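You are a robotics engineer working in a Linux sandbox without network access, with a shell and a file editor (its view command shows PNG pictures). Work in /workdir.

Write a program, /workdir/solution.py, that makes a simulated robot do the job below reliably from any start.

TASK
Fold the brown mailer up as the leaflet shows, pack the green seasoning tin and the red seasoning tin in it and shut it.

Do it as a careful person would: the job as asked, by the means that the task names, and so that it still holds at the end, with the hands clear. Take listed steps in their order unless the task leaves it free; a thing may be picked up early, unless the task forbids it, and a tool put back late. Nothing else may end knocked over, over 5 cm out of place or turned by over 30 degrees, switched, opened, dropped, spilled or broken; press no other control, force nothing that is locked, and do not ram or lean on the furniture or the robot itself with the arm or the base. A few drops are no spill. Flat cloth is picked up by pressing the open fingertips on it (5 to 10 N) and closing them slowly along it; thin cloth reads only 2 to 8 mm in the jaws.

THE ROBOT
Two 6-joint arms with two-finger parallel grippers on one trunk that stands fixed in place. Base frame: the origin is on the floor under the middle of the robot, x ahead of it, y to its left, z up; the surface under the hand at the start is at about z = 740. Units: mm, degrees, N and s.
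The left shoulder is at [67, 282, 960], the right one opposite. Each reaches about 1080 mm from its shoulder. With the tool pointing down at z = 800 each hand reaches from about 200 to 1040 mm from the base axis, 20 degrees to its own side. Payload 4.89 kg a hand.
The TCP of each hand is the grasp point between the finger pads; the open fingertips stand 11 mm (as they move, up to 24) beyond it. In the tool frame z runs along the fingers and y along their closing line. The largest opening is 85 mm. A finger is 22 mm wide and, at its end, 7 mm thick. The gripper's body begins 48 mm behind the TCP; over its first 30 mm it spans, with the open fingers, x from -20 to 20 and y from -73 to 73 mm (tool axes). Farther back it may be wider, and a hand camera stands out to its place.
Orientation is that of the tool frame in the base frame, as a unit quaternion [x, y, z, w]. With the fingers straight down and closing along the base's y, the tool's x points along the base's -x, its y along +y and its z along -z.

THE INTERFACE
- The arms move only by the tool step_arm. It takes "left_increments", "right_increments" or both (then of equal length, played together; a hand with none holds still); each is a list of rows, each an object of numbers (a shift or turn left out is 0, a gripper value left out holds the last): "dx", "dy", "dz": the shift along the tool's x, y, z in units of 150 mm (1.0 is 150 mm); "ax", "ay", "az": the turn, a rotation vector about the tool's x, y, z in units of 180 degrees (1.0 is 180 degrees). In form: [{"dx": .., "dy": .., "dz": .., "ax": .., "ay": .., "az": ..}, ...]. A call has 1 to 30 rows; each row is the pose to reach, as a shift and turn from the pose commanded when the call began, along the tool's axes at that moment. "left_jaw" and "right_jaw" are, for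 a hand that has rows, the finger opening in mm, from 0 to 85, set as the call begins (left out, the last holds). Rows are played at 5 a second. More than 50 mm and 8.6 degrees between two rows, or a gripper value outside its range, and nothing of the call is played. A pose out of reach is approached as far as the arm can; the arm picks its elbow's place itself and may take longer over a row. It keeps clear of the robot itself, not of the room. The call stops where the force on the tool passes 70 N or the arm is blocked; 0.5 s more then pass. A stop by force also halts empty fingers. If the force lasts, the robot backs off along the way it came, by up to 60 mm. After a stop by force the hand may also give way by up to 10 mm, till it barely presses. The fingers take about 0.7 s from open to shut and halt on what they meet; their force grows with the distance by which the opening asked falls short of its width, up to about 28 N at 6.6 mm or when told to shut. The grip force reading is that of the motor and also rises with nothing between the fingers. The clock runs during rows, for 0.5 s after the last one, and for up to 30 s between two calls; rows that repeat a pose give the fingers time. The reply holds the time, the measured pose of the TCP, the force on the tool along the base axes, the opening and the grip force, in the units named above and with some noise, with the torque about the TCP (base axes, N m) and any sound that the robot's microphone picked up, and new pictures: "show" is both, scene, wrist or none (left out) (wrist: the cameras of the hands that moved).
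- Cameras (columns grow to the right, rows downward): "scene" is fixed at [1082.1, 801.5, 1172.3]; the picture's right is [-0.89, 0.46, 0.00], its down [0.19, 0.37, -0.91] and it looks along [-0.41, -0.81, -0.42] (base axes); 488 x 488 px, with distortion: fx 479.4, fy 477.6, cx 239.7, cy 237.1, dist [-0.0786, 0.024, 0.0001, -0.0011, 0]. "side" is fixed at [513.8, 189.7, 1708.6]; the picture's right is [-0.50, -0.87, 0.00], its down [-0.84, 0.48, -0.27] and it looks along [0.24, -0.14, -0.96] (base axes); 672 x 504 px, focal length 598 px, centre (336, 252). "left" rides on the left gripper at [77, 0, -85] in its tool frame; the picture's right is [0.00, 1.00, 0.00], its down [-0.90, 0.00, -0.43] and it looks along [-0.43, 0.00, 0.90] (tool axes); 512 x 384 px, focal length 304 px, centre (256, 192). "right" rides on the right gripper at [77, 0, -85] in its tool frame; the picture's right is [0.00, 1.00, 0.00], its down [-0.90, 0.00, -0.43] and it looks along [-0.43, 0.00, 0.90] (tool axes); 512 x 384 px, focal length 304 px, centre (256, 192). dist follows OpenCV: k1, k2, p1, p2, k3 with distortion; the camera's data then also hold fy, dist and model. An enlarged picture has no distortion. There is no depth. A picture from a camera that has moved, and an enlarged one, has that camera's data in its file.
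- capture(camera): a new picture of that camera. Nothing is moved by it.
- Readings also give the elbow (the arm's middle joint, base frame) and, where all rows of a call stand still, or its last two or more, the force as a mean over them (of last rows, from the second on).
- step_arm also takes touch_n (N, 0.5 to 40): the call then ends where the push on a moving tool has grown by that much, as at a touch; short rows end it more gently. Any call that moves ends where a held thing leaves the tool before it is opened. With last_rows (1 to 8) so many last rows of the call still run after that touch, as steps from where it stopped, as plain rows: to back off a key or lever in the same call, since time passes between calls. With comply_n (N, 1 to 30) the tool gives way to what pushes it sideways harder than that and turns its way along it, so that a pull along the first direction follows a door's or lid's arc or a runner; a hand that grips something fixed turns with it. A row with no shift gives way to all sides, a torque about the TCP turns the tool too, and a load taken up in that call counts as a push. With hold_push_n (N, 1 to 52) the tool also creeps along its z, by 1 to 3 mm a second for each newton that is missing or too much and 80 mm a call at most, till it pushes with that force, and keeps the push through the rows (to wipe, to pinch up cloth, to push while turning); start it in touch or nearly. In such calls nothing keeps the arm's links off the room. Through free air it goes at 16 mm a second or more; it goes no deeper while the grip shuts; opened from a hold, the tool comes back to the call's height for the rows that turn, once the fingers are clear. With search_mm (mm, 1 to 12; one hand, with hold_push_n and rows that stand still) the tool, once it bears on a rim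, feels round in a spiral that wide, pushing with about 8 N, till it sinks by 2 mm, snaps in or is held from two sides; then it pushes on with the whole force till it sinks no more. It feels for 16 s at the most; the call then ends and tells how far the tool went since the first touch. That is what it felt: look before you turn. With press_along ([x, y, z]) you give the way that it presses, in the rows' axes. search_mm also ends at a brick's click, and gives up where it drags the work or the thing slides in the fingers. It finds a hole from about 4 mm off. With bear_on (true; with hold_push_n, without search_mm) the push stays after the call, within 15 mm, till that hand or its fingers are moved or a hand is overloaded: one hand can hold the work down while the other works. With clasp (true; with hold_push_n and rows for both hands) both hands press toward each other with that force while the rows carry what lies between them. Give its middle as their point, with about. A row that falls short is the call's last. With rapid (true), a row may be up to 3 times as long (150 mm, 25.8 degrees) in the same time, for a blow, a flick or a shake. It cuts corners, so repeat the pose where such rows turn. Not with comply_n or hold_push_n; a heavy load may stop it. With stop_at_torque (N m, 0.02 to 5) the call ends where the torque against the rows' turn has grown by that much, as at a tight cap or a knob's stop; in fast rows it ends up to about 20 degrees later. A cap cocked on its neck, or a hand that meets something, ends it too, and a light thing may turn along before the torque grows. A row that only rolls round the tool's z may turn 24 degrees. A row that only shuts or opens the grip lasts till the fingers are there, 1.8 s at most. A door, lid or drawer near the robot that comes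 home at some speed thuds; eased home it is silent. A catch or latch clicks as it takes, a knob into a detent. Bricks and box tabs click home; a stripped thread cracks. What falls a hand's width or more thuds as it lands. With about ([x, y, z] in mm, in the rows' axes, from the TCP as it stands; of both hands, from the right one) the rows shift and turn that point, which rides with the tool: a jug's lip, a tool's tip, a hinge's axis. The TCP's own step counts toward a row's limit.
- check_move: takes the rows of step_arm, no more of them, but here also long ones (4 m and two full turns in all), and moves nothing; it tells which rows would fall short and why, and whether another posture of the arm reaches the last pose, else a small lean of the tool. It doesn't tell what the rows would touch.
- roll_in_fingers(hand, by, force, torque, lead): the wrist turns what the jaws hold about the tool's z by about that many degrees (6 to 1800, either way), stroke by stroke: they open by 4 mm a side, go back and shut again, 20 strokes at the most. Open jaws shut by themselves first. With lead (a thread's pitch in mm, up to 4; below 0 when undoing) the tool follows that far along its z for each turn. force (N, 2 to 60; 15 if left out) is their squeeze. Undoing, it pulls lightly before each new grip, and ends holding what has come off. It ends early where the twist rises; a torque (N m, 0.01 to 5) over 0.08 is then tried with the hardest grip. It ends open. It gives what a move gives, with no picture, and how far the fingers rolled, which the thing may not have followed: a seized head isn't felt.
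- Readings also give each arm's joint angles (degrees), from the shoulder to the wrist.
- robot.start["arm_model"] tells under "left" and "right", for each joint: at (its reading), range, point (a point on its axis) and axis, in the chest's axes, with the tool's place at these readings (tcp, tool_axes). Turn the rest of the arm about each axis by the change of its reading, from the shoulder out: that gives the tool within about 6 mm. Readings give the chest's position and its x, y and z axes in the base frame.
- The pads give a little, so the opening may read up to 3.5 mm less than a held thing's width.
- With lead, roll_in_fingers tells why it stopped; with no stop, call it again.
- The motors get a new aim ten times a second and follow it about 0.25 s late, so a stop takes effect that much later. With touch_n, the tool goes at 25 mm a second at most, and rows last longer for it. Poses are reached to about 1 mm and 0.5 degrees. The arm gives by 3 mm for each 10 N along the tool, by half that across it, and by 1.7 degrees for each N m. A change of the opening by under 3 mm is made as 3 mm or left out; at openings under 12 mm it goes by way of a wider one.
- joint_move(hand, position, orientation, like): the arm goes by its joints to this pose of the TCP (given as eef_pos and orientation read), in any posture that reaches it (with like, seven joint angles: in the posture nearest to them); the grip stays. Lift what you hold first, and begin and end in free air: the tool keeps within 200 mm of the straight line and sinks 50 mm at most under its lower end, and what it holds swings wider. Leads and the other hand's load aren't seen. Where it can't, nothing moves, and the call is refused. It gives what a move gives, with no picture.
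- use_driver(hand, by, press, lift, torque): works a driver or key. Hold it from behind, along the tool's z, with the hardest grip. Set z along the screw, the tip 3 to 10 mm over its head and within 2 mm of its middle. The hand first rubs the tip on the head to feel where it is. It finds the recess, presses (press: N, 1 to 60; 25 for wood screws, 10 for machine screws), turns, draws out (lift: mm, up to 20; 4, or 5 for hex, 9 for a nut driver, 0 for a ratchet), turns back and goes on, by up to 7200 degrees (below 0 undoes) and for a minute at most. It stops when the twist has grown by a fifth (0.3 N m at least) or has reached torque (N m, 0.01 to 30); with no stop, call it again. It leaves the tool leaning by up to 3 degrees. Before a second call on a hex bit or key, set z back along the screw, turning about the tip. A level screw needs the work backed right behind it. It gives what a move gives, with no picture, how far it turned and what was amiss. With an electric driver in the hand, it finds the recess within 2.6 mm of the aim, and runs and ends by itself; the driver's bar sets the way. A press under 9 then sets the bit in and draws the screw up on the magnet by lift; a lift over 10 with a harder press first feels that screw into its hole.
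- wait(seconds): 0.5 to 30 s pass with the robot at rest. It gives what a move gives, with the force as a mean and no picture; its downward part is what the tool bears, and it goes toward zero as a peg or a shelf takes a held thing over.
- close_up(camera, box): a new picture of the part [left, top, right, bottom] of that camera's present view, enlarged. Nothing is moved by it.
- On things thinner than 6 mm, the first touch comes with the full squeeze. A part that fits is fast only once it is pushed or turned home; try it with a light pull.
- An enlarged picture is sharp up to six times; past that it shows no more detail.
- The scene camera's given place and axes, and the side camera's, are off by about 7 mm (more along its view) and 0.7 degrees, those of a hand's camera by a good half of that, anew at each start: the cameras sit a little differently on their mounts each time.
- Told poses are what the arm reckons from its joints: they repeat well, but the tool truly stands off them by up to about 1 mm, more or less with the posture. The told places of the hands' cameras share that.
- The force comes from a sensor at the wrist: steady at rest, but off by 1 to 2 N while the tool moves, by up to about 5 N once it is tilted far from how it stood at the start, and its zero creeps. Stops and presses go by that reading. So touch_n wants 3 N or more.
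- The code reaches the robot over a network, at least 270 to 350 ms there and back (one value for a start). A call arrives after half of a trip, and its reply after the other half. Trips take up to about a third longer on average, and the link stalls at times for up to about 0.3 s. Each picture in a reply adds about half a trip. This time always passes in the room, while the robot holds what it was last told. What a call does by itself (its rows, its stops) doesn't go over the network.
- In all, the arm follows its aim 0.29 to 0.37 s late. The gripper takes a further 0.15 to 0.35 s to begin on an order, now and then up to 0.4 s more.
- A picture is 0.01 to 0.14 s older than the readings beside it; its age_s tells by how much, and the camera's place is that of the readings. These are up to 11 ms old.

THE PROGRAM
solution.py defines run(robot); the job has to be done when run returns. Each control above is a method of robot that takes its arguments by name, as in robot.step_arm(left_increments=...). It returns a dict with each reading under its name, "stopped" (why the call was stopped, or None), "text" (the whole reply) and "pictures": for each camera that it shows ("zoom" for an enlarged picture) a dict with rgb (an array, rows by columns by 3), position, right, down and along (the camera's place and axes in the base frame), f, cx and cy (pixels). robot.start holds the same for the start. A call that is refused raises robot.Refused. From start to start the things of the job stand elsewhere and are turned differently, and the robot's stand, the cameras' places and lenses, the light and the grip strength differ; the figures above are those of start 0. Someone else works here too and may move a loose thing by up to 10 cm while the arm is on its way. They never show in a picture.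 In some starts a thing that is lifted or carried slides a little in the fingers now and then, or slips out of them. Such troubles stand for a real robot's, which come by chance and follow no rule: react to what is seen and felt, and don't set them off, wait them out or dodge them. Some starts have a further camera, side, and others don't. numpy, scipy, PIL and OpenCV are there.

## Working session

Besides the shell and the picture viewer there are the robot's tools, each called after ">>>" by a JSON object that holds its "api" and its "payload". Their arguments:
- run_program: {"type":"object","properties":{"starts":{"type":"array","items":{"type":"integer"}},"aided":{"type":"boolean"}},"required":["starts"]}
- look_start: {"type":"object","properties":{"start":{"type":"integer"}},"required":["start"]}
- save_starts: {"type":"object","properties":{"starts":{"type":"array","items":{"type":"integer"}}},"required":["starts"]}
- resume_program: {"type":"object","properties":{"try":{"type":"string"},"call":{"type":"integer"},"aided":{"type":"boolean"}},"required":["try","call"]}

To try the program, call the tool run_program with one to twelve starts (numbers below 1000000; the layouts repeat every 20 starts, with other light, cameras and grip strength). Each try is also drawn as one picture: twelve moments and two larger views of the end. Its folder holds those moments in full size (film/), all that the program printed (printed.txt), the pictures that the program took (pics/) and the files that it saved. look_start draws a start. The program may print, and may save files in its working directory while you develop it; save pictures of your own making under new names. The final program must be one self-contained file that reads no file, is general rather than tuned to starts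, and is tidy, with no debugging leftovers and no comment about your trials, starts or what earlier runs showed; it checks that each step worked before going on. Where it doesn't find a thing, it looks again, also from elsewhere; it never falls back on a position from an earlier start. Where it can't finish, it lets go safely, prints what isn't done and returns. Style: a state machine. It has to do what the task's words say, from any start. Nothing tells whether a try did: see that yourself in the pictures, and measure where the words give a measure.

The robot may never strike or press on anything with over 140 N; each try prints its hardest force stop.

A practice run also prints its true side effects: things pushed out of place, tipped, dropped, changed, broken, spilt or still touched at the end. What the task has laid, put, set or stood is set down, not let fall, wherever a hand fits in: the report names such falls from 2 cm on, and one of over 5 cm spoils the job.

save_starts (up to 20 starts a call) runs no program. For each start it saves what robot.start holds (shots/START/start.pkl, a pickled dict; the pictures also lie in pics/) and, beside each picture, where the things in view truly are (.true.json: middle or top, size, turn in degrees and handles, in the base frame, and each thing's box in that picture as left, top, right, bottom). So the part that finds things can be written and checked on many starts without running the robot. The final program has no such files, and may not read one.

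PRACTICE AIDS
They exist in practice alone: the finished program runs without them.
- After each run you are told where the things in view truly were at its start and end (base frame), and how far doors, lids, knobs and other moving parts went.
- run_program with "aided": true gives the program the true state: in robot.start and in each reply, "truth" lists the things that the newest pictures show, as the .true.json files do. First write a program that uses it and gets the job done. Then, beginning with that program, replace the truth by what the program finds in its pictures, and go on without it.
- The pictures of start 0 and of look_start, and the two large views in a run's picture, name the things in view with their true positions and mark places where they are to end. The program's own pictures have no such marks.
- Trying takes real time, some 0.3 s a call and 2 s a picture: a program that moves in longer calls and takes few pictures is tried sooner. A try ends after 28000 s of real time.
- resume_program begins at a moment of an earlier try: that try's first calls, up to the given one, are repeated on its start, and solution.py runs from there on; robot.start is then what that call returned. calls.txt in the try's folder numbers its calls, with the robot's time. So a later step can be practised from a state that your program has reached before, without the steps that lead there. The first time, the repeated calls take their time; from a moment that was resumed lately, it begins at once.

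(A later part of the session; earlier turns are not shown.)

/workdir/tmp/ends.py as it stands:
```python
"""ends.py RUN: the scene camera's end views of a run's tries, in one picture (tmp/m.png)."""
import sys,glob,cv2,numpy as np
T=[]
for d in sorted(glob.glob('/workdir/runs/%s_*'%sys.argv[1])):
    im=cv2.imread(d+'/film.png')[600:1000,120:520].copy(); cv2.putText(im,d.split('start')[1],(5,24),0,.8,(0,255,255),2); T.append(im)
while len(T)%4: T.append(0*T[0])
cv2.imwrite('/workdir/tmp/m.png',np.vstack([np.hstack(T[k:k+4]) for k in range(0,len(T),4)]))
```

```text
truly, at the start (base frame, mm): brown mailer middle [429.0, 623.0, 741.0], turned -99.0 degrees; seasoning tin middle [454.0, 234.0, 756.0], turned -2.0 degrees; brown mailer inside top [433.0, 623.0, 743.0], turned -99.0 degrees; seasoning tin middle [457.0, 334.0, 756.0], turned -2.0 degrees; brown mailer left front ear middle [363.0, 749.0, 741.0], turned to -0.0 degrees (shut 90.0, open 0.0); brown mailer front wall middle [345.0, 636.0, 741.0], turned to 0.0 degrees (shut 90.0, open 0.0); brown mailer left outer wall middle [448.0, 747.0, 741.0], turned to -0.0 degrees (shut 90.0, open 0.0); brown mailer left wall top middle [454.0, 781.0, 741.0], turned to 0.0 degrees (shut 90.0, open 0.0); prep board middle [455.0, 284.0, 743.0], turned -2.0 degrees; brown mailer left inner wall middle [459.0, 815.0, 741.0], turned to 0.0 degrees (shut 90.0, open 0.0); brown mailer left back ear middle [530.0, 723.0, 741.0], turned to 0.0 degrees (shut 90.0, open 0.0); brown mailer right front ear middle [328.0, 524.0, 741.0], turned to -0.0 degrees (shut 90.0, open 0.0); brown mailer back wall middle [514.0, 610.0, 741.0], turned to -0.0 degrees (shut 90.0, open 0.0); brown mailer right outer wall middle [410.0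, 500.0, 741.0], turned to -0.0 degrees (shut 90.0, open 0.0); brown mailer left lid wing middle [613.0, 701.0, 741.0], turned to 0.0 degrees (shut 90.0, open 0.0); brown mailer right wall top middle [404.0, 465.0, 741.0], turned to 0.0 degrees (shut 90.0, open 0.0)
truly, at the end (base frame, mm): brown mailer middle [598.0, 103.0, 741.0], turned -134.0 degrees; seasoning tin middle [574.0, 75.0, 752.0], turned -45.0 degrees; brown mailer inside top [601.0, 100.0, 743.0], turned -134.0 degrees; seasoning tin middle [627.0, 127.0, 752.0], turned -45.0 degrees
truly, parts that move: brown mailer left front ear turns from 90 (shut) to 0 (open) degrees: -0 at the start, -33 to 162.4 on the way, 89.5 at the end; brown mailer front wall turns from 90 (shut) to 0 (open) degrees: 0 at the start, 0 to 149.7 on the way, 89.3 at the end; brown mailer left outer wall turns from 90 (shut) to 0 (open) degrees: -0 at the start, -0 to 90.5 on the way, 89.6 at the end; brown mailer left wall top turns from 90 (shut) to 0 (open) degrees: 0 at the start, 0 to 98.9 on the way, 93.6 at the end; brown mailer left inner wall turns from 90 (shut) to 0 (open) degrees: 0 at the start, 0 to 106.9 on the way, 85.7 at the end; brown mailer left back ear turns from 90 (shut) to 0 (open) degrees: 0 at the start, -30.4 to 161.1 on the way, 89.5 at the end; brown mailer right front ear turns from 90 (shut) to 0 (open) degrees: -0 at the start, -33 to 153.5 on the way, 89.6 at the end; brown mailer back wall turns from 90 (shut) to 0 (open) degrees: -0 at the start, -0 to 148.8 on the way, 90.9 at the end
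done: survey the table
done: move the board aside
done: calibrate the cameras on the blank
done: crease the front wall
done: crease the tuck flap
done: fold the back wall up
done: fold the front wall up
done: fold the first back ear in
done: fold the first front ear in
done: stand the walls upright
done: lean the lid clear of the first side
done: crease the first side
done: roll the first side over
done: fold the second back ear in
done: fold the second front ear in
done: lean the lid clear of the second side
done: crease the second side
done: roll the second side over
done: fold one wing in
done: fold the other wing in
done: fold the tuck flap
done: pack the green tin
done: pack the red tin
done: shut the lid
done: put the board back

start 318: the program ran to its end; ended at 2107 s after 627 calls; force stops 0; side effects: none; picture: runs/099_start318/film.png
truly, at the start (base frame, mm): brown mailer middle [801.0, 184.0, 741.0], turned -161.0 degrees; seasoning tin middle [550.0, -139.0, 756.0], turned -103.0 degrees; brown mailer inside top [802.0, 180.0, 743.0], turned -161.0 degrees; seasoning tin middle [647.0, -162.0, 756.0], turned -103.0 degrees; brown mailer right front ear middle [666.0, 227.0, 741.0], turned to -0.0 degrees (shut 90.0, open 0.0); prep board middle [598.0, -150.0, 743.0], turned -103.0 degrees; brown mailer front wall middle [773.0, 265.0, 741.0], turned to 0.0 degrees (shut 90.0, open 0.0); brown mailer right outer wall middle [682.0, 144.0, 741.0], turned to -0.0 degrees (shut 90.0, open 0.0); brown mailer right wall top middle [649.0, 132.0, 741.0], turned to 0.0 degrees (shut 90.0, open 0.0); brown mailer right inner wall middle [617.0, 121.0, 741.0], turned to 0.0 degrees (shut 90.0, open 0.0); brown mailer left front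 ear middle [881.0, 300.0, 741.0], turned to -0.0 degrees (shut 90.0, open 0.0); brown mailer right back ear middle [720.0, 68.0, 741.0], turned to 0.0 degrees (shut 90.0, open 0.0); brown mailer right lid wing middle [756.0, -10.0, 741.0], turned to 0.0 degrees (shut 90.0, open 0.0); brown mailer back wall middle [828.0, 103.0, 741.0], turned to -0.0 degrees (shut 90.0, open 0.0); brown mailer left outer wall middle [919.0, 224.0, 741.0], turned to -0.0 degrees (shut 90.0, open 0.0); brown mailer left wall top middle [952.0, 236.0, 741.0], turned to 0.0 degrees (shut 90.0, open 0.0)
truly, at the end (base frame, mm): brown mailer middle [695.0, 45.0, 741.0], turned -60.0 degrees; seasoning tin middle [717.0, 13.0, 752.0], turned 30.0 degrees; brown mailer inside top [698.0, 47.0, 743.0], turned -60.0 degrees; seasoning tin middle [680.0, 78.0, 752.0], turned 30.0 degrees
truly, parts that move: brown mailer right front ear turns from 90 (shut) to 0 (open) degrees: -0 at the start, -24.8 to 158.9 on the way, 89.9 at the end; brown mailer front wall turns from 90 (shut) to 0 (open) degrees: 0 at the start, 0 to 147 on the way, 89.3 at the end; brown mailer right outer wall turns from 90 (shut) to 0 (open) degrees: -0 at the start, -0.1 to 90.5 on the way, 89.6 at the end; brown mailer right wall top turns from 90 (shut) to 0 (open) degrees: 0 at the start, 0 to 98.9 on the way, 93.3 at the end; brown mailer right inner wall turns from 90 (shut) to 0 (open) degrees: 0 at the start, 0 to 109.2 on the way, 86.1 at the end; brown mailer left front ear turns from 90 (shut) to 0 (open) degrees: -0 at the start, -24.8 to 154.3 on the way, 89.5 at the end; brown mailer right back ear turns from 90 (shut) to 0 (open) degrees: 0 at the start, -40.4 to 162.3 on the way, 90 at the end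; brown mailer right lid wing turns from 90 (shut) to 0 (open) degrees: 0 at the start, 0 to 172 on the way, 101.9 at the end
done: survey the table
done: move the board aside
done: calibrate the cameras on the blank
done: crease the front wall
done: crease the tuck flap
done: fold the back wall up
done: fold the front wall up
done: fold the first back ear in
done: fold the first front ear in
done: stand the walls upright
done: lean the lid clear of the first side
done: crease the first side
done: roll the first side over
done: fold the second back ear in
done: fold the second front ear in
done: lean the lid clear of the second side
done: crease the second side
done: roll the second side over
done: fold one wing in
done: fold the other wing in
done: fold the tuck flap
done: pack the green tin
done: pack the red tin
done: shut the lid
done: put the board back

start 314: the program ran to its end; ended at 2065 s after 646 calls; force stops 0; side effects: none; picture: runs/099_start314/film.png
truly, at the start (base frame, mm): brown mailer middle [800.0, 112.0, 741.0], turned -136.0 degrees; seasoning tin middle [664.0, -176.0, 756.0], turned -173.0 degrees; brown mailer inside top [803.0, 109.0, 743.0], turned -136.0 degrees; seasoning tin middle [677.0, -275.0, 756.0], turned -173.0 degrees; brown mailer front wall middle [741.0, 173.0, 741.0], turned to 0.0 degrees (shut 90.0, open 0.0); brown mailer left front ear middle [824.0, 251.0, 741.0], turned to -0.0 degrees (shut 90.0, open 0.0); brown mailer right front ear middle [660.0, 94.0, 741.0], turned to -0.0 degrees (shut 90.0, open 0.0); prep board middle [670.0, -225.0, 743.0], turned -173.0 degrees; brown mailer left outer wall middle [891.0, 198.0, 741.0], turned to -0.0 degrees (shut 90.0, open 0.0);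 brown mailer right outer wall middle [710.0, 26.0, 741.0], turned to -0.0 degrees (shut 90.0, open 0.0); brown mailer left wall top middle [916.0, 222.0, 741.0], turned to 0.0 degrees (shut 90.0, open 0.0); brown mailer right wall top middle [685.0, 1.0, 741.0], turned to 0.0 degrees (shut 90.0, open 0.0); brown mailer left inner wall middle [940.0, 246.0, 741.0], turned to 0.0 degrees (shut 90.0, open 0.0); brown mailer right inner wall middle [660.0, -22.0, 741.0], turned to 0.0 degrees (shut 90.0, open 0.0); brown mailer back wall middle [859.0, 50.0, 741.0], turned to -0.0 degrees (shut 90.0, open 0.0); brown mailer left back ear middle [940.0, 130.0, 741.0], turned to 0.0 degrees (shut 90.0, open 0.0)
truly, at the end (base frame, mm): brown mailer middle [702.0, 29.0, 741.0], turned -45.0 degrees; seasoning tin middle [732.0, 6.0, 752.0], turned -135.0 degrees; brown mailer inside top [705.0, 31.0, 743.0], turned -45.0 degrees; seasoning tin middle [680.0, 58.0, 752.0], turned -135.0 degrees
truly, parts that move: brown mailer front wall turns from 90 (shut) to 0 (open) degrees: 0 at the start, 0 to 149.6 on the way, 89.3 at the end; brown mailer left front ear turns from 90 (shut) to 0 (open) degrees: -0 at the start, -32.8 to 150 on the way, 89.5 at the end; brown mailer right front ear turns from 90 (shut) to 0 (open) degrees: -0 at the start, -32.8 to 164.6 on the way, 90 at the end; brown mailer left outer wall turns from 90 (shut) to 0 (open) degrees: -0 at the start, -0.1 to 90.5 on the way, 89.6 at the end; brown mailer right outer wall turns from 90 (shut) to 0 (open) degrees: -0 at the start, -0.1 to 90.5 on the way, 89.6 at the end; brown mailer left wall top turns from 90 (shut) to 0 (open) degrees: 0 at the start, 0 to 94.1 on the way, 90.1 at the end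; brown mailer right wall top turns from 90 (shut) to 0 (open) degrees: 0 at the start, 0 to 98.8 on the way, 93.3 at the end; brown mailer left inner wall turns from 90 (shut) to 0 (open) degrees: 0 at the start, 0 to 137.9 on the way, 89.3 at the end
done: survey the table
done: move the board aside
done: calibrate the cameras on the blank
done: crease the front wall
done: crease the tuck flap
done: fold the back wall up
done: fold the front wall up
done: fold the first back ear in
done: fold the first front ear in
done: stand the walls upright
done: lean the lid clear of the first side
done: crease the first side
done: roll the first side over
done: fold the second back ear in
done: fold the second front ear in
done: lean the lid clear of the second side
done: crease the second side
done: roll the second side over
done: fold one wing in
done: fold the other wing in
done: fold the tuck flap
done: pack the green tin
done: pack the red tin
done: shut the lid
done: put the board back

start 316: the program ran to its end; ended at 2130 s after 667 calls; force stops 0; side effects: none; picture: runs/099_start316/film.png
truly, at the start (base frame, mm): brown mailer middle [420.0, 658.0, 741.0], turned -84.0 degrees; seasoning tin middle [465.0, 324.0, 756.0], turned -136.0 degrees; brown mailer inside top [424.0, 658.0, 743.0], turned -84.0 degrees; seasoning tin middle [534.0, 252.0, 756.0], turned -136.0 degrees; brown mailer left inner wall middle [401.0, 851.0, 741.0], turned to 0.0 degrees (shut 90.0, open 0.0); brown mailer left wall top middle [404.0, 817.0, 741.0], turned to 0.0 degrees (shut 90.0, open 0.0); brown mailer left outer wall middle [408.0, 782.0, 741.0], turned to -0.0 degrees (shut 90.0, open 0.0); brown mailer left front ear middle [325.0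, 763.0, 741.0], turned to -0.0 degrees (shut 90.0, open 0.0); brown mailer left back ear middle [493.0, 779.0, 741.0], turned to 0.0 degrees (shut 90.0, open 0.0); brown mailer front wall middle [335.0, 650.0, 741.0], turned to 0.0 degrees (shut 90.0, open 0.0); brown mailer left lid wing middle [578.0, 779.0, 741.0], turned to 0.0 degrees (shut 90.0, open 0.0); brown mailer back wall middle [505.0, 666.0, 741.0], turned to -0.0 degrees (shut 90.0, open 0.0); prep board middle [499.0, 288.0, 743.0], turned -136.0 degrees; brown mailer lid middle [589.0, 675.0, 741.0], turned to -0.0 degrees (shut 90.0, open 0.0)
truly, at the end (base frame, mm): brown mailer middle [530.0, 69.0, 741.0], turned -150.0 degrees; seasoning tin middle [499.0, 46.0, 752.0], turned 120.0 degrees; brown mailer inside top [532.0, 66.0, 743.0], turned -150.0 degrees; seasoning tin middle [563.0, 83.0, 752.0], turned 121.0 degrees
truly, parts that move: brown mailer left inner wall turns from 90 (shut) to 0 (open) degrees: 0 at the start, 0 to 109.1 on the way, 85.7 at the end; brown mailer left wall top turns from 90 (shut) to 0 (open) degrees: 0 at the start, 0 to 98.9 on the way, 93.6 at the end; brown mailer left outer wall turns from 90 (shut) to 0 (open) degrees: -0 at the start, -0 to 90.5 on the way, 89.6 at the end; brown mailer left front ear turns from 90 (shut) to 0 (open) degrees: -0 at the start, -38.2 to 160.1 on the way, 89.5 at the end; brown mailer left back ear turns from 90 (shut) to 0 (open) degrees: 0 at the start, -28.9 to 164.3 on the way, 89.5 at the end; brown mailer front wall turns from 90 (shut) to 0 (open) degrees: 0 at the start, 0 to 150.9 on the way, 89.5 at the end; brown mailer left lid wing turns from 90 (shut) to 0 (open) degrees: 0 at the start, -1.4 to 171.9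 on the way, 102.4 at the end; brown mailer back wall turns from 90 (shut) to 0 (open) degrees: -0 at the start, -0 to 148.5 on the way, 90.9 at the end
done: survey the table
done: move the board aside
done: calibrate the cameras on the blank
done: crease the front wall
trouble (crease the tuck flap): the edge still lies on the table
done: crease the tuck flap
done: fold the back wall up
done: fold the front wall up
done: fold the first back ear in
done: fold the first front ear in
done: stand the walls upright
done: lean the lid clear of the first side
done: crease the first side
done: roll the first side over
done: fold the second back ear in
done: fold the second front ear in
done: lean the lid clear of the second side
trouble (crease the second side): the edge still lies on the table
done: crease the second side
done: roll the second side over
done: fold one wing in
done: fold the other wing in
done: fold the tuck flap
done: pack the green tin
done: pack the red tin
done: shut the lid
done: put the board back

start 301: the program ran to its end; ended at 2054 s after 642 calls; force stops 0; side effects: none; picture: runs/099_start301/film.png
truly, at the start (base frame, mm): brown mailer middle [430.0, 621.0, 741.0], turned -57.0 degrees; seasoning tin middle [484.0, 333.0, 756.0], turned -120.0 degrees; brown mailer inside top [433.0, 623.0, 743.0], turned -57.0 degrees; seasoning tin middle [571.0, 284.0, 756.0], turned -120.0 degrees; brown mailer right outer wall middle [498.0, 516.0, 741.0], turned to -0.0 degrees (shut 90.0, open 0.0); brown mailer right wall top middle [517.0, 487.0, 741.0], turned to 0.0 degrees (shut 90.0, open 0.0); brown mailer right front ear middle [422.0, 480.0, 741.0], turned to -0.0 degrees (shut 90.0, open 0.0); brown mailer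 right back ear middle [562.0, 572.0, 741.0], turned to 0.0 degrees (shut 90.0, open 0.0); brown mailer right inner wall middle [536.0, 458.0, 741.0], turned to 0.0 degrees (shut 90.0, open 0.0); brown mailer front wall middle [358.0, 574.0, 741.0], turned to 0.0 degrees (shut 90.0, open 0.0); brown mailer back wall middle [502.0, 668.0, 741.0], turned to -0.0 degrees (shut 90.0, open 0.0); brown mailer right lid wing middle [629.0, 626.0, 741.0], turned to 0.0 degrees (shut 90.0, open 0.0); brown mailer lid middle [572.0, 714.0, 741.0], turned to -0.0 degrees (shut 90.0, open 0.0); brown mailer left outer wall middle [361.0, 726.0, 741.0], turned to -0.0 degrees (shut 90.0, open 0.0); brown mailer left front ear middle [297.0, 670.0, 741.0], turned to -0.0 degrees (shut 90.0, open 0.0); brown mailer left back ear middle [438.0, 762.0, 741.0], turned to 0.0 degrees (shut 90.0, open 0.0)
truly, at the end (base frame, mm): brown mailer middle [426.0, 126.0, 741.0], turned -90.0 degrees; seasoning tin middle [430.0, 87.0, 752.0], turned 180.0 degrees; brown mailer inside top [430.0, 126.0, 743.0], turned -90.0 degrees; seasoning tin middle [431.0, 162.0, 752.0], turned 180.0 degrees
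truly, parts that move: brown mailer right outer wall turns from 90 (shut) to 0 (open) degrees: -0 at the start, -0.5 to 90.5 on the way, 89.6 at the end; brown mailer right wall top turns from 90 (shut) to 0 (open) degrees: 0 at the start, 0 to 98.4 on the way, 92.4 at the end; brown mailer right front ear turns from 90 (shut) to 0 (open) degrees: -0 at the start, -29.7 to 161.3 on the way, 89.5 at the end; brown mailer right back ear turns from 90 (shut) to 0 (open) degrees: 0 at the start, -45.4 to 161.3 on the way, 89.5 at the end; brown mailer right inner wall turns from 90 (shut) to 0 (open) degrees: 0 at the start, 0 to 106.8 on the way, 86.9 at the end; brown mailer front wall turns from 90 (shut) to 0 (open) degrees: 0 at the start, 0 to 148.9 on the way, 89.3 at the end; brown mailer back wall turns from 90 (shut) to 0 (open) degrees: -0 at the start, -0 to 152.5 on the way, 91 at the end; brown mailer right lid wing turns from 90 (shut) to 0 (open) degrees: 0 at the start, 0 to 169.8 on the way, 99.8 at the end
done: survey the table
done: move the board aside
done: calibrate the cameras on the blank
done: crease the front wall
done: crease the tuck flap
done: fold the back wall up
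done: fold the front wall up
done: fold the first back ear in
done: fold the first front ear in
done: stand the walls upright
done: lean the lid clear of the first side
done: crease the first side
done: roll the first side over
done: fold the second back ear in
done: fold the second front ear in
done: lean the lid clear of the second side
done: crease the second side
done: roll the second side over
done: fold one wing in
done: fold the other wing in
done: fold the tuck flap
done: pack the green tin
done: pack the red tin
done: shut the lid
done: put the board back

start 309: the program ran to its end; ended at 2101 s after 637 calls; force stops 0; side effects: none; picture: runs/099_start309/film.png
truly, at the start (base frame, mm): brown mailer middle [380.0, 720.0, 741.0], turned -81.0 degrees; seasoning tin middle [390.0, 391.0, 756.0], turned 178.0 degrees; brown mailer inside top [384.0, 721.0, 743.0], turned -81.0 degrees; seasoning tin middle [387.0, 291.0, 756.0], turned 178.0 degrees; brown mailer left front ear middle [279.0, 819.0, 741.0], turned to -0.0 degrees (shut 90.0, open 0.0); brown mailer left inner wall middle [349.0, 912.0, 741.0], turned to 0.0 degrees (shut 90.0, open 0.0); brown mailer left wall top middle [354.0, 878.0, 741.0], turned to 0.0 degrees (shut 90.0, open 0.0); brown mailer left outer wall middle [360.0, 843.0, 741.0], turned to -0.0 degrees (shut 90.0, open 0.0); brown mailer front wall middle [296.0, 706.0, 741.0], turned to 0.0 degrees (shut 90.0, open 0.0); brown mailer left back ear middle [445.0, 846.0, 741.0], turned to 0.0 degrees (shut 90.0, open 0.0); prep board middle [388.0, 341.0, 743.0], turned 178.0 degrees; brown mailer back wall middle [465.0, 734.0, 741.0], turned to -0.0 degrees (shut 90.0, open 0.0); brown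 mailer left lid wing middle [531.0, 851.0, 741.0], turned to 0.0 degrees (shut 90.0, open 0.0); brown mailer right front ear middle [316.0, 594.0, 741.0], turned to -0.0 degrees (shut 90.0, open 0.0); brown mailer right outer wall middle [400.0, 597.0, 741.0], turned to -0.0 degrees (shut 90.0, open 0.0)
truly, at the end (base frame, mm): brown mailer middle [543.0, 197.0, 741.0], turned -90.0 degrees; seasoning tin middle [547.0, 158.0, 752.0], turned 180.0 degrees; brown mailer inside top [547.0, 197.0, 743.0], turned -90.0 degrees; seasoning tin middle [547.0, 233.0, 752.0], turned -180.0 degrees; prep board middle [390.0, 343.0, 743.0], turned 178.0 degrees
truly, parts that move: brown mailer left front ear turns from 90 (shut) to 0 (open) degrees: -0 at the start, -40.1 to 159.9 on the way, 89.5 at the end; brown mailer left inner wall turns from 90 (shut) to 0 (open) degrees: 0 at the start, -1.3 to 109.4 on the way, 86 at the end; brown mailer left wall top turns from 90 (shut) to 0 (open) degrees: 0 at the start, 0 to 98.1 on the way, 93.3 at the end; brown mailer left outer wall turns from 90 (shut) to 0 (open) degrees: -0 at the start, -0 to 90.5 on the way, 89.6 at the end; brown mailer front wall turns from 90 (shut) to 0 (open) degrees: 0 at the start, 0 to 151.4 on the way, 89.3 at the end; brown mailer left back ear turns from 90 (shut) to 0 (open) degrees: 0 at the start, -28 to 162.5 on the way, 89.5 at the end; brown mailer back wall turns from 90 (shut) to 0 (open) degrees: -0 at the start, -0 to 148.3 on the way, 91 at the end; brown mailer left lid wing turns from 90 (shut) to 0 (open) degrees: 0 at the start, -1.4 to 172 on the way, 103 at the end
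done: survey the table
done: move the board aside
done: calibrate the cameras on the blank
done: crease the front wall
done: crease the tuck flap
done: fold the back wall up
done: fold the front wall up
done: fold the first back ear in
done: fold the first front ear in
done: stand the walls upright
done: lean the lid clear of the first side
done: crease the first side
done: roll the first side over
done: fold the second back ear in
done: fold the second front ear in
done: lean the lid clear of the second side
done: crease the second side
done: roll the second side over
done: fold one wing in
done: fold the other wing in
done: fold the tuck flap
done: pack the green tin
done: pack the red tin
done: shut the lid
done: put the board back

start 317: the program ran to its end; ended at 2019 s after 647 calls; force stops 0; side effects: none; picture: runs/099_start317/film.png
truly, at the start (base frame, mm): brown mailer middle [394.0, 575.0, 741.0], turned -68.0 degrees; seasoning tin middle [481.0, 201.0, 756.0], turned 116.0 degrees; brown mailer inside top [397.0, 577.0, 743.0], turned -68.0 degrees; seasoning tin middle [391.0, 157.0, 756.0], turned 116.0 degrees; brown mailer right outer wall middle [441.0, 460.0, 741.0], turned to -0.0 degrees (shut 90.0, open 0.0); brown mailer right front ear middle [359.0, 438.0, 741.0], turned to -0.0 degrees (shut 90.0, open 0.0); brown mailer front wall middle [315.0, 543.0, 741.0], turned to 0.0 degrees (shut 90.0, open 0.0); brown mailer right wall top middle [454.0, 428.0, 741.0], turned to 0.0 degrees (shut 90.0, open 0.0); brown mailer right back ear middle [515.0, 502.0, 741.0], turned to 0.0 degrees (shut 90.0, open 0.0); brown mailer back wall middle [473.0, 608.0, 741.0], turned to -0.0 degrees (shut 90.0, open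 0.0); brown mailer right inner wall middle [467.0, 396.0, 741.0], turned to 0.0 degrees (shut 90.0, open 0.0); prep board middle [436.0, 179.0, 743.0], turned 116.0 degrees; brown mailer left front ear middle [273.0, 649.0, 741.0], turned to -0.0 degrees (shut 90.0, open 0.0); brown mailer left outer wall middle [346.0, 691.0, 741.0], turned to -0.0 degrees (shut 90.0, open 0.0); brown mailer right lid wing middle [590.0, 543.0, 741.0], turned to 0.0 degrees (shut 90.0, open 0.0); brown mailer lid middle [550.0, 640.0, 741.0], turned to -0.0 degrees (shut 90.0, open 0.0)
truly, at the end (base frame, mm): brown mailer middle [581.0, 376.0, 741.0], turned -75.0 degrees; seasoning tin middle [596.0, 339.0, 752.0], turned -165.0 degrees; seasoning tin middle [577.0, 411.0, 752.0], turned -164.0 degrees; brown mailer left wall top middle [558.0, 463.0, 804.0], turned to 93.2 degrees (shut 90.0, open 0.0); brown mailer left front ear middle [528.0, 455.0, 772.0], turned to 89.5 degrees (shut 90.0, open 0.0); brown mailer left lid wing middle [562.0, 451.0, 781.0], turned to 101.2 degrees (shut 90.0, open 0.0); brown mailer left outer wall middle [557.0, 466.0, 773.0], turned to 89.6 degrees (shut 90.0, open 0.0); brown mailer left inner wall middle [559.0, 460.0, 773.0], turned to 86.2 degrees (shut 90.0, open 0.0); brown mailer lid middle [581.0, 376.0, 804.0], turned to 89.7 degrees (shut 90.0, open 0.0); brown mailer tuck flap middle [531.0, 363.0, 775.0], turned to 89.9 degrees (shut 90.0, open 0.0); brown mailer left back ear middle [586.0, 471.0, 771.0], turned to 89.5 degrees (shut 90.0, open 0.0); brown mailer front wall middle [529.0, 362.0, 773.0], turned to 89.3 degrees (shut 90.0, open 0.0)
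truly, parts that move: brown mailer right outer wall turns from 90 (shut) to 0 (open) degrees: -0 at the start, -1.3 to 90.5 on the way, 89.6 at the end; brown mailer right front ear turns from 90 (shut) to 0 (open) degrees: -0 at the start, -34 to 152.1 on the way, 89.5 at the end; brown mailer front wall turns from 90 (shut) to 0 (open) degrees: 0 at the start, 0 to 149.9 on the way, 89.3 at the end; brown mailer right wall top turns from 90 (shut) to 0 (open) degrees: 0 at the start, -0.1 to 94.8 on the way, 93.5 at the end; brown mailer right back ear turns from 90 (shut) to 0 (open) degrees: 0 at the start, -28.6 to 154.7 on the way, 89.5 at the end; brown mailer back wall turns from 90 (shut) to 0 (open) degrees: -0 at the start, -0 to 148.4 on the way, 91 at the end; brown mailer right inner wall turns from 90 (shut) to 0 (open) degrees: 0 at the start, 0 to 135.1 on the way, 85.8 at the end; brown mailer left front ear turns from 90 (shut) to 0 (open) degrees: -0 at the start, -34 to 163.3 on the way, 89.5 at the end
done: survey the table
done: move the board aside
done: calibrate the cameras on the blank
done: crease the front wall
done: crease the tuck flap
done: fold the back wall up
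done: fold the front wall up
done: fold the first back ear in
done: fold the first front ear in
done: stand the walls upright
done: lean the lid clear of the first side
done: crease the first side
done: roll the first side over
done: fold the second back ear in
done: fold the second front ear in
done: lean the lid clear of the second side
done: crease the second side
done: roll the second side over
done: fold one wing in
done: fold the other wing in
done: fold the tuck flap
done: pack the green tin
done: pack the red tin
done: shut the lid
done: put the board back

start 300: the program ran to its end; ended at 2195 s after 665 calls; force stops 0; side effects: none; picture: runs/099_start300/film.png
truly, at the start (base frame, mm): brown mailer middle [785.0, 201.0, 741.0], turned -154.0 degrees; seasoning tin middle [675.0, -125.0, 756.0], turned 93.0 degrees; brown mailer inside top [786.0, 197.0, 743.0], turned -154.0 degrees; seasoning tin middle [576.0, -129.0, 756.0], turned 93.0 degrees; prep board middle [625.0, -127.0, 743.0], turned 93.0 degrees; brown mailer front wall middle [747.0, 277.0, 741.0], turned to 0.0 degrees (shut 90.0, open 0.0); brown mailer right front ear middle [646.0, 227.0, 741.0], turned to -0.0 degrees (shut 90.0, open 0.0); brown mailer left front ear middle [850.0, 326.0, 741.0], turned to -0.0 degrees (shut 90.0, open 0.0); brown mailer right outer wall middle [672.0, 146.0, 741.0], turned to -0.0 degrees (shut 90.0, open 0.0); brown mailer right wall top middle [641.0, 131.0, 741.0], turned to 0.0 degrees (shut 90.0, open 0.0); brown mailer right lid wing middle [764.0, 2.0, 741.0], turned to 0.0 degrees (shut 90.0, open 0.0); brown mailer right inner wall middle [610.0, 116.0, 741.0], turned to 0.0 degrees (shut 90.0, open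 0.0); brown mailer left outer wall middle [897.0, 255.0, 741.0], turned to -0.0 degrees (shut 90.0, open 0.0); brown mailer back wall middle [822.0, 124.0, 741.0], turned to -0.0 degrees (shut 90.0, open 0.0); brown mailer right back ear middle [719.0, 75.0, 741.0], turned to 0.0 degrees (shut 90.0, open 0.0); brown mailer left wall top middle [929.0, 270.0, 741.0], turned to 0.0 degrees (shut 90.0, open 0.0)
truly, at the end (base frame, mm): brown mailer middle [724.0, 101.0, 741.0], turned -74.0 degrees; seasoning tin middle [739.0, 66.0, 752.0], turned -164.0 degrees; brown mailer inside top [728.0, 102.0, 743.0], turned -74.0 degrees; seasoning tin middle [719.0, 138.0, 752.0], turned -164.0 degrees
truly, parts that move: brown mailer front wall turns from 90 (shut) to 0 (open) degrees: 0 at the start, 0 to 148.3 on the way, 89.3 at the end; brown mailer right front ear turns from 90 (shut) to 0 (open) degrees: -0 at the start, -27.8 to 151 on the way, 89.5 at the end; brown mailer left front ear turns from 90 (shut) to 0 (open) degrees: -0 at the start, -27.8 to 161.5 on the way, 89.5 at the end; brown mailer right outer wall turns from 90 (shut) to 0 (open) degrees: -0 at the start, -0.1 to 90.5 on the way, 89.6 at the end; brown mailer right wall top turns from 90 (shut) to 0 (open) degrees: 0 at the start, 0 to 94.7 on the way, 90.7 at the end; brown mailer right lid wing turns from 90 (shut) to 0 (open) degrees: 0 at the start, 0 to 165.6 on the way, 98.7 at the end; brown mailer right inner wall turns from 90 (shut) to 0 (open) degrees: 0 at the start, 0 to 136.5 on the way, 88.7 at the end; brown mailer left outer wall turns from 90 (shut) to 0 (open) degrees: -0 at the start, -0 to 90.6 on the way, 89.6 at the end
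done: survey the table
done: move the board aside
done: calibrate the cameras on the blank
done: crease the front wall
done: crease the tuck flap
done: fold the back wall up
done: fold the front wall up
done: fold the first back ear in
done: fold the first front ear in
done: stand the walls upright
done: lean the lid clear of the first side
done: crease the first side
done: roll the first side over
done: fold the second back ear in
done: fold the second front ear in
done: lean the lid clear of the second side
done: crease the second side
done: roll the second side over
done: fold one wing in
done: fold the other wing in
done: fold the tuck flap
done: pack the green tin
done: pack the red tin
done: shut the lid
done: put the board back

start 312: the program ran to its end; ended at 1997 s after 598 calls; force stops 0; side effects: none; picture: runs/099_start312/film.png
truly, at the start (base frame, mm): brown mailer middle [435.0, 636.0, 741.0], turned -81.0 degrees; seasoning tin middle [473.0, 200.0, 756.0], turned -55.0 degrees; brown mailer inside top [439.0, 637.0, 743.0], turned -81.0 degrees; seasoning tin middle [555.0, 256.0, 756.0], turned -55.0 degrees; prep board middle [514.0, 228.0, 743.0], turned -56.0 degrees; brown mailer left front ear middle [333.0, 734.0, 741.0], turned to -0.0 degrees (shut 90.0, open 0.0); brown mailer left wall top middle [409.0, 794.0, 741.0], turned to 0.0 degrees (shut 90.0, open 0.0); brown mailer left inner wall middle [403.0, 828.0, 741.0], turned to 0.0 degrees (shut 90.0, open 0.0); brown mailer left outer wall middle [414.0, 759.0, 741.0], turned to -0.0 degrees (shut 90.0, open 0.0); brown mailer front wall middle [351.0, 622.0, 741.0], turned to 0.0 degrees (shut 90.0, open 0.0); brown mailer left back ear middle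 [499.0, 762.0, 741.0], turned to 0.0 degrees (shut 90.0, open 0.0); brown mailer back wall middle [519.0, 650.0, 741.0], turned to -0.0 degrees (shut 90.0, open 0.0); brown mailer left lid wing middle [585.0, 768.0, 741.0], turned to 0.0 degrees (shut 90.0, open 0.0); brown mailer right front ear middle [370.0, 510.0, 741.0], turned to -0.0 degrees (shut 90.0, open 0.0); brown mailer right outer wall middle [455.0, 513.0, 741.0], turned to -0.0 degrees (shut 90.0, open 0.0); brown mailer lid middle [602.0, 664.0, 741.0], turned to -0.0 degrees (shut 90.0, open 0.0)
truly, at the end (base frame, mm): brown mailer middle [645.0, 103.0, 741.0], turned -135.0 degrees; seasoning tin middle [622.0, 73.0, 752.0], turned -45.0 degrees; brown mailer inside top [648.0, 100.0, 743.0], turned -135.0 degrees; seasoning tin middle [675.0, 125.0, 752.0], turned -45.0 degrees
truly, parts that move: brown mailer left front ear turns from 90 (shut) to 0 (open) degrees: -0 at the start, -38.6 to 163.2 on the way, 90 at the end; brown mailer left wall top turns from 90 (shut) to 0 (open) degrees: 0 at the start, 0 to 98.5 on the way, 93.3 at the end; brown mailer left inner wall turns from 90 (shut) to 0 (open) degrees: 0 at the start, 0 to 104.7 on the way, 86 at the end; brown mailer left outer wall turns from 90 (shut) to 0 (open) degrees: -0 at the start, -0 to 90.5 on the way, 89.6 at the end; brown mailer front wall turns from 90 (shut) to 0 (open) degrees: 0 at the start, 0 to 151 on the way, 89.3 at the end; brown mailer left back ear turns from 90 (shut) to 0 (open) degrees: 0 at the start, -34.9 to 160 on the way, 90 at the end; brown mailer back wall turns from 90 (shut) to 0 (open) degrees: -0 at the start, -0 to 149.8 on the way, 91 at the end; brown mailer left lid wing turns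 from 90 (shut) to 0 (open) degrees: 0 at the start, 0 to 171.8 on the way, 101.7 at the end
done: survey the table
done: move the board aside
done: calibrate the cameras on the blank
done: crease the front wall
done: crease the tuck flap
done: fold the back wall up
done: fold the front wall up
done: fold the first back ear in
done: fold the first front ear in
done: stand the walls upright
done: lean the lid clear of the first side
done: crease the first side
done: roll the first side over
done: fold the second back ear in
done: fold the second front ear in
done: lean the lid clear of the second side
done: crease the second side
done: roll the second side over
done: fold one wing in
done: fold the other wing in
done: fold the tuck flap
done: pack the green tin
done: pack the red tin
done: shut the lid
done: put the board back
```

```bash
cd /workdir; python3 tmp/ends.py 099 && cp tmp/m.png tmp/m_ends.png; python3 tmp/shutpics.py 099; cat tmp/shutpics.py | cut -c1-200; cmp solution.py runs/099_start311/solution.py && echo same; grep -n -i -E "open\(|pickle|truth|debug|trial|start [0-9]|TODO" solution.py
```

```text
"""shutpics.py RUN: the two hand-camera pictures that each try took of the shut box (tmp/m.png)."""
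import sys,glob,cv2,numpy as np,os
T=[]
for d in sorted(glob.glob('/workdir/runs/%s_*'%sys.argv[1])):
    P=sorted(glob.glob(d+'/pics/*_left.png')+glob.glob(d+'/pics/*_right.png'),key=lambda p:int(os.path.basename(p).split('_')[0]))
    n=[int(os.path.basename(p).split('_')[0]) for p in P]
    k=max(i for i in range(1,len(n)) if n[i]-n[i-1]>22)
    for p in P[k:k+2]:
        im=cv2.imread(p)[20:300,76:436].astype(np.float32); im=np.clip(im*170/np.percentile(im,85),0,255).astype(np.uint8); im=cv2.resize(im,None,fx=.85,fy=.85,interpolation=cv2.INTER_AREA)
        cv2.putText(im,d.split('start')[1],(5,24),0,.8,(0,255,255),2); T.append(im)
while len(T)%6: T.append(0*T[0])
cv2.imwrite('/workdir/tmp/m.png',np.vstack([np.hstack(T[k:k+6]) for k in range(0,len(T),6)]))
same
917:            trials = values + 0.05 * np.eye(len(values))[free]
918:            shapes = [self.figure.parts(trial[18:]) if index >= 18 else parts for index, trial in zip(free, trials)]
927:                moved = [sight.picture.pixels(place(shape[part], flat[:, None])[:, 0], self.viewer(sight, trial))
928:                         for shape, trial in zip(shapes, trials)]
937:        trials = np.tile(values, (len(angles), 1))
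938:        trials[:, index] = angles
939:        return max([values, *trials], key=self.merit)
```

View /workdir/tmp/m_ends.png

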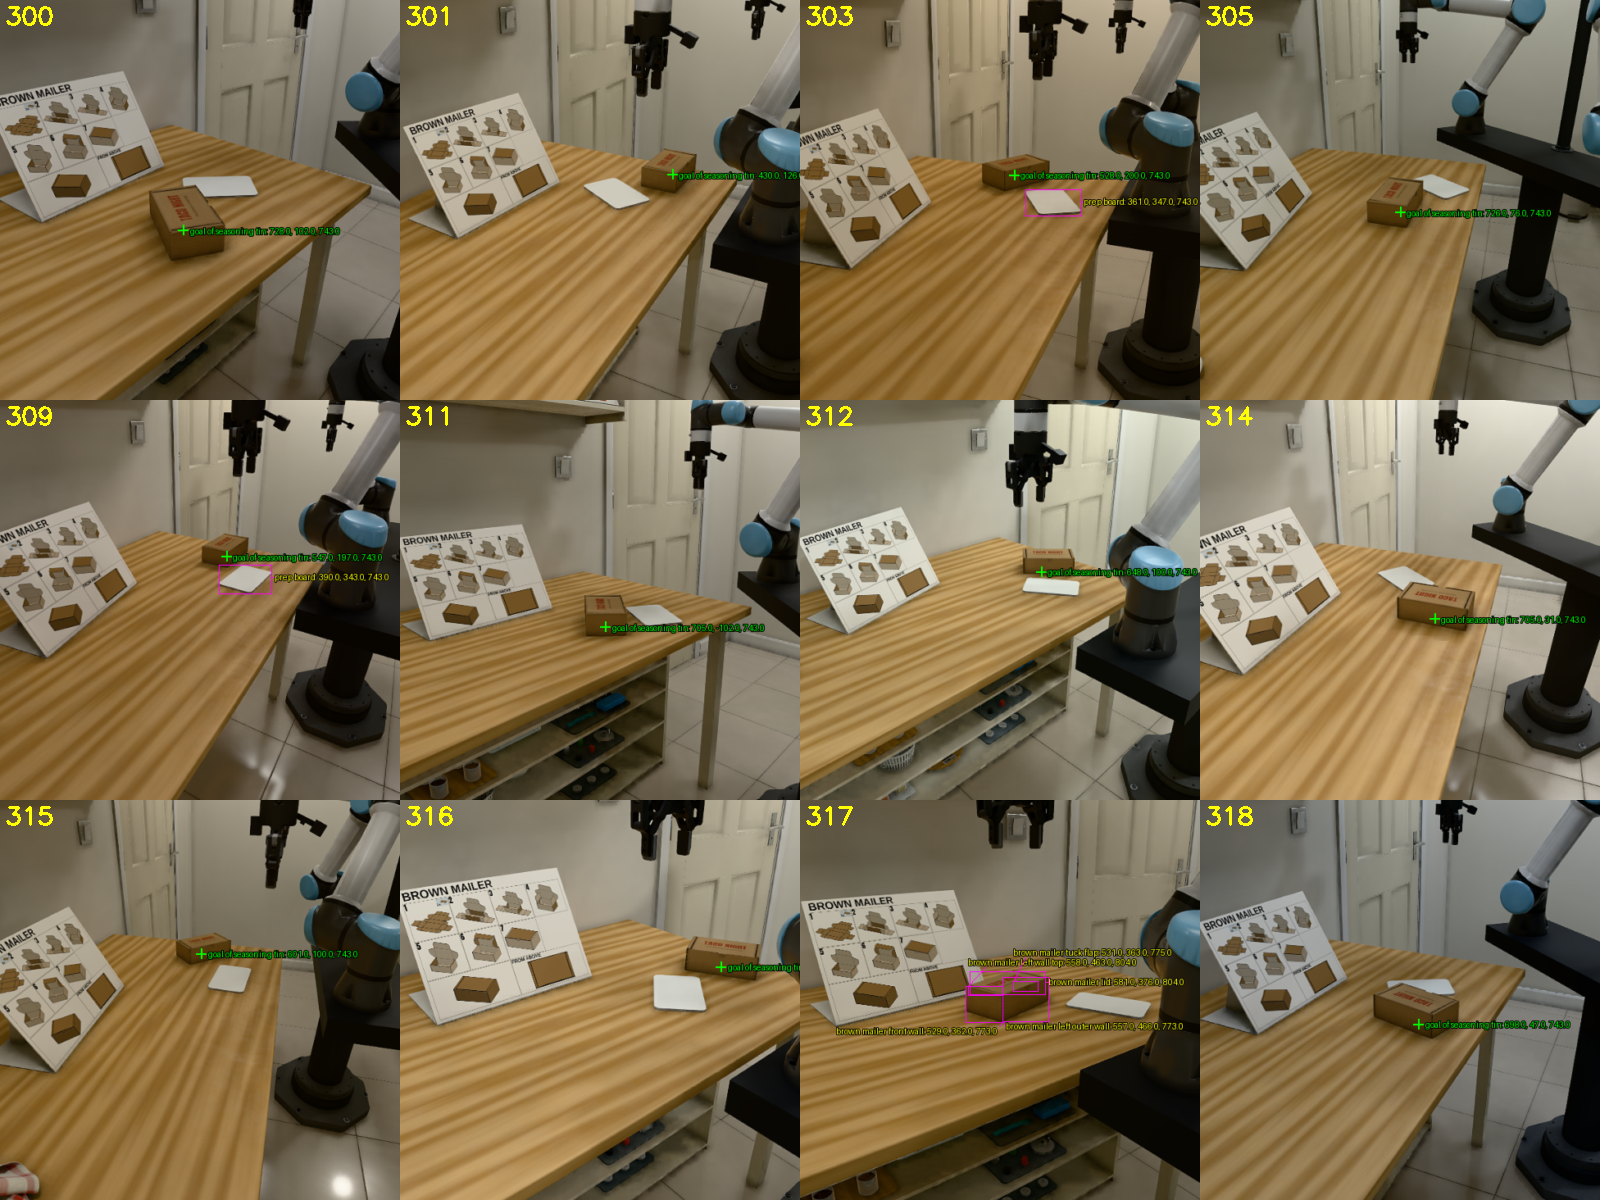

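View /workdir/tmp/m.png

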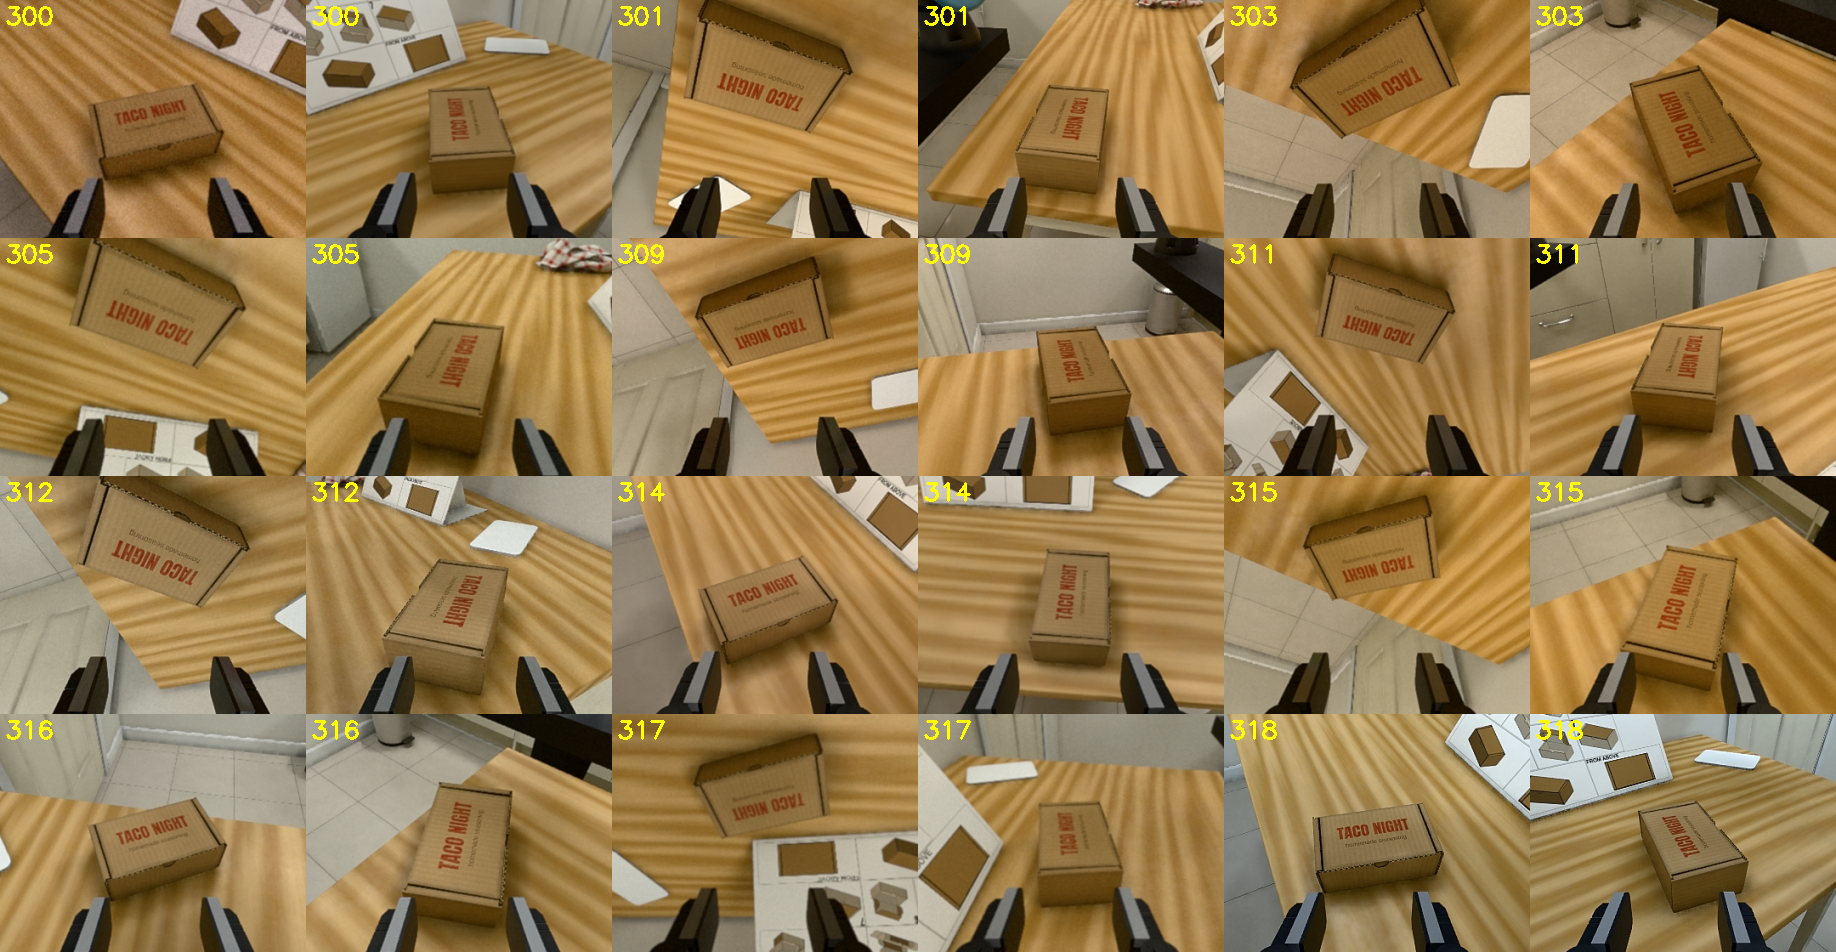

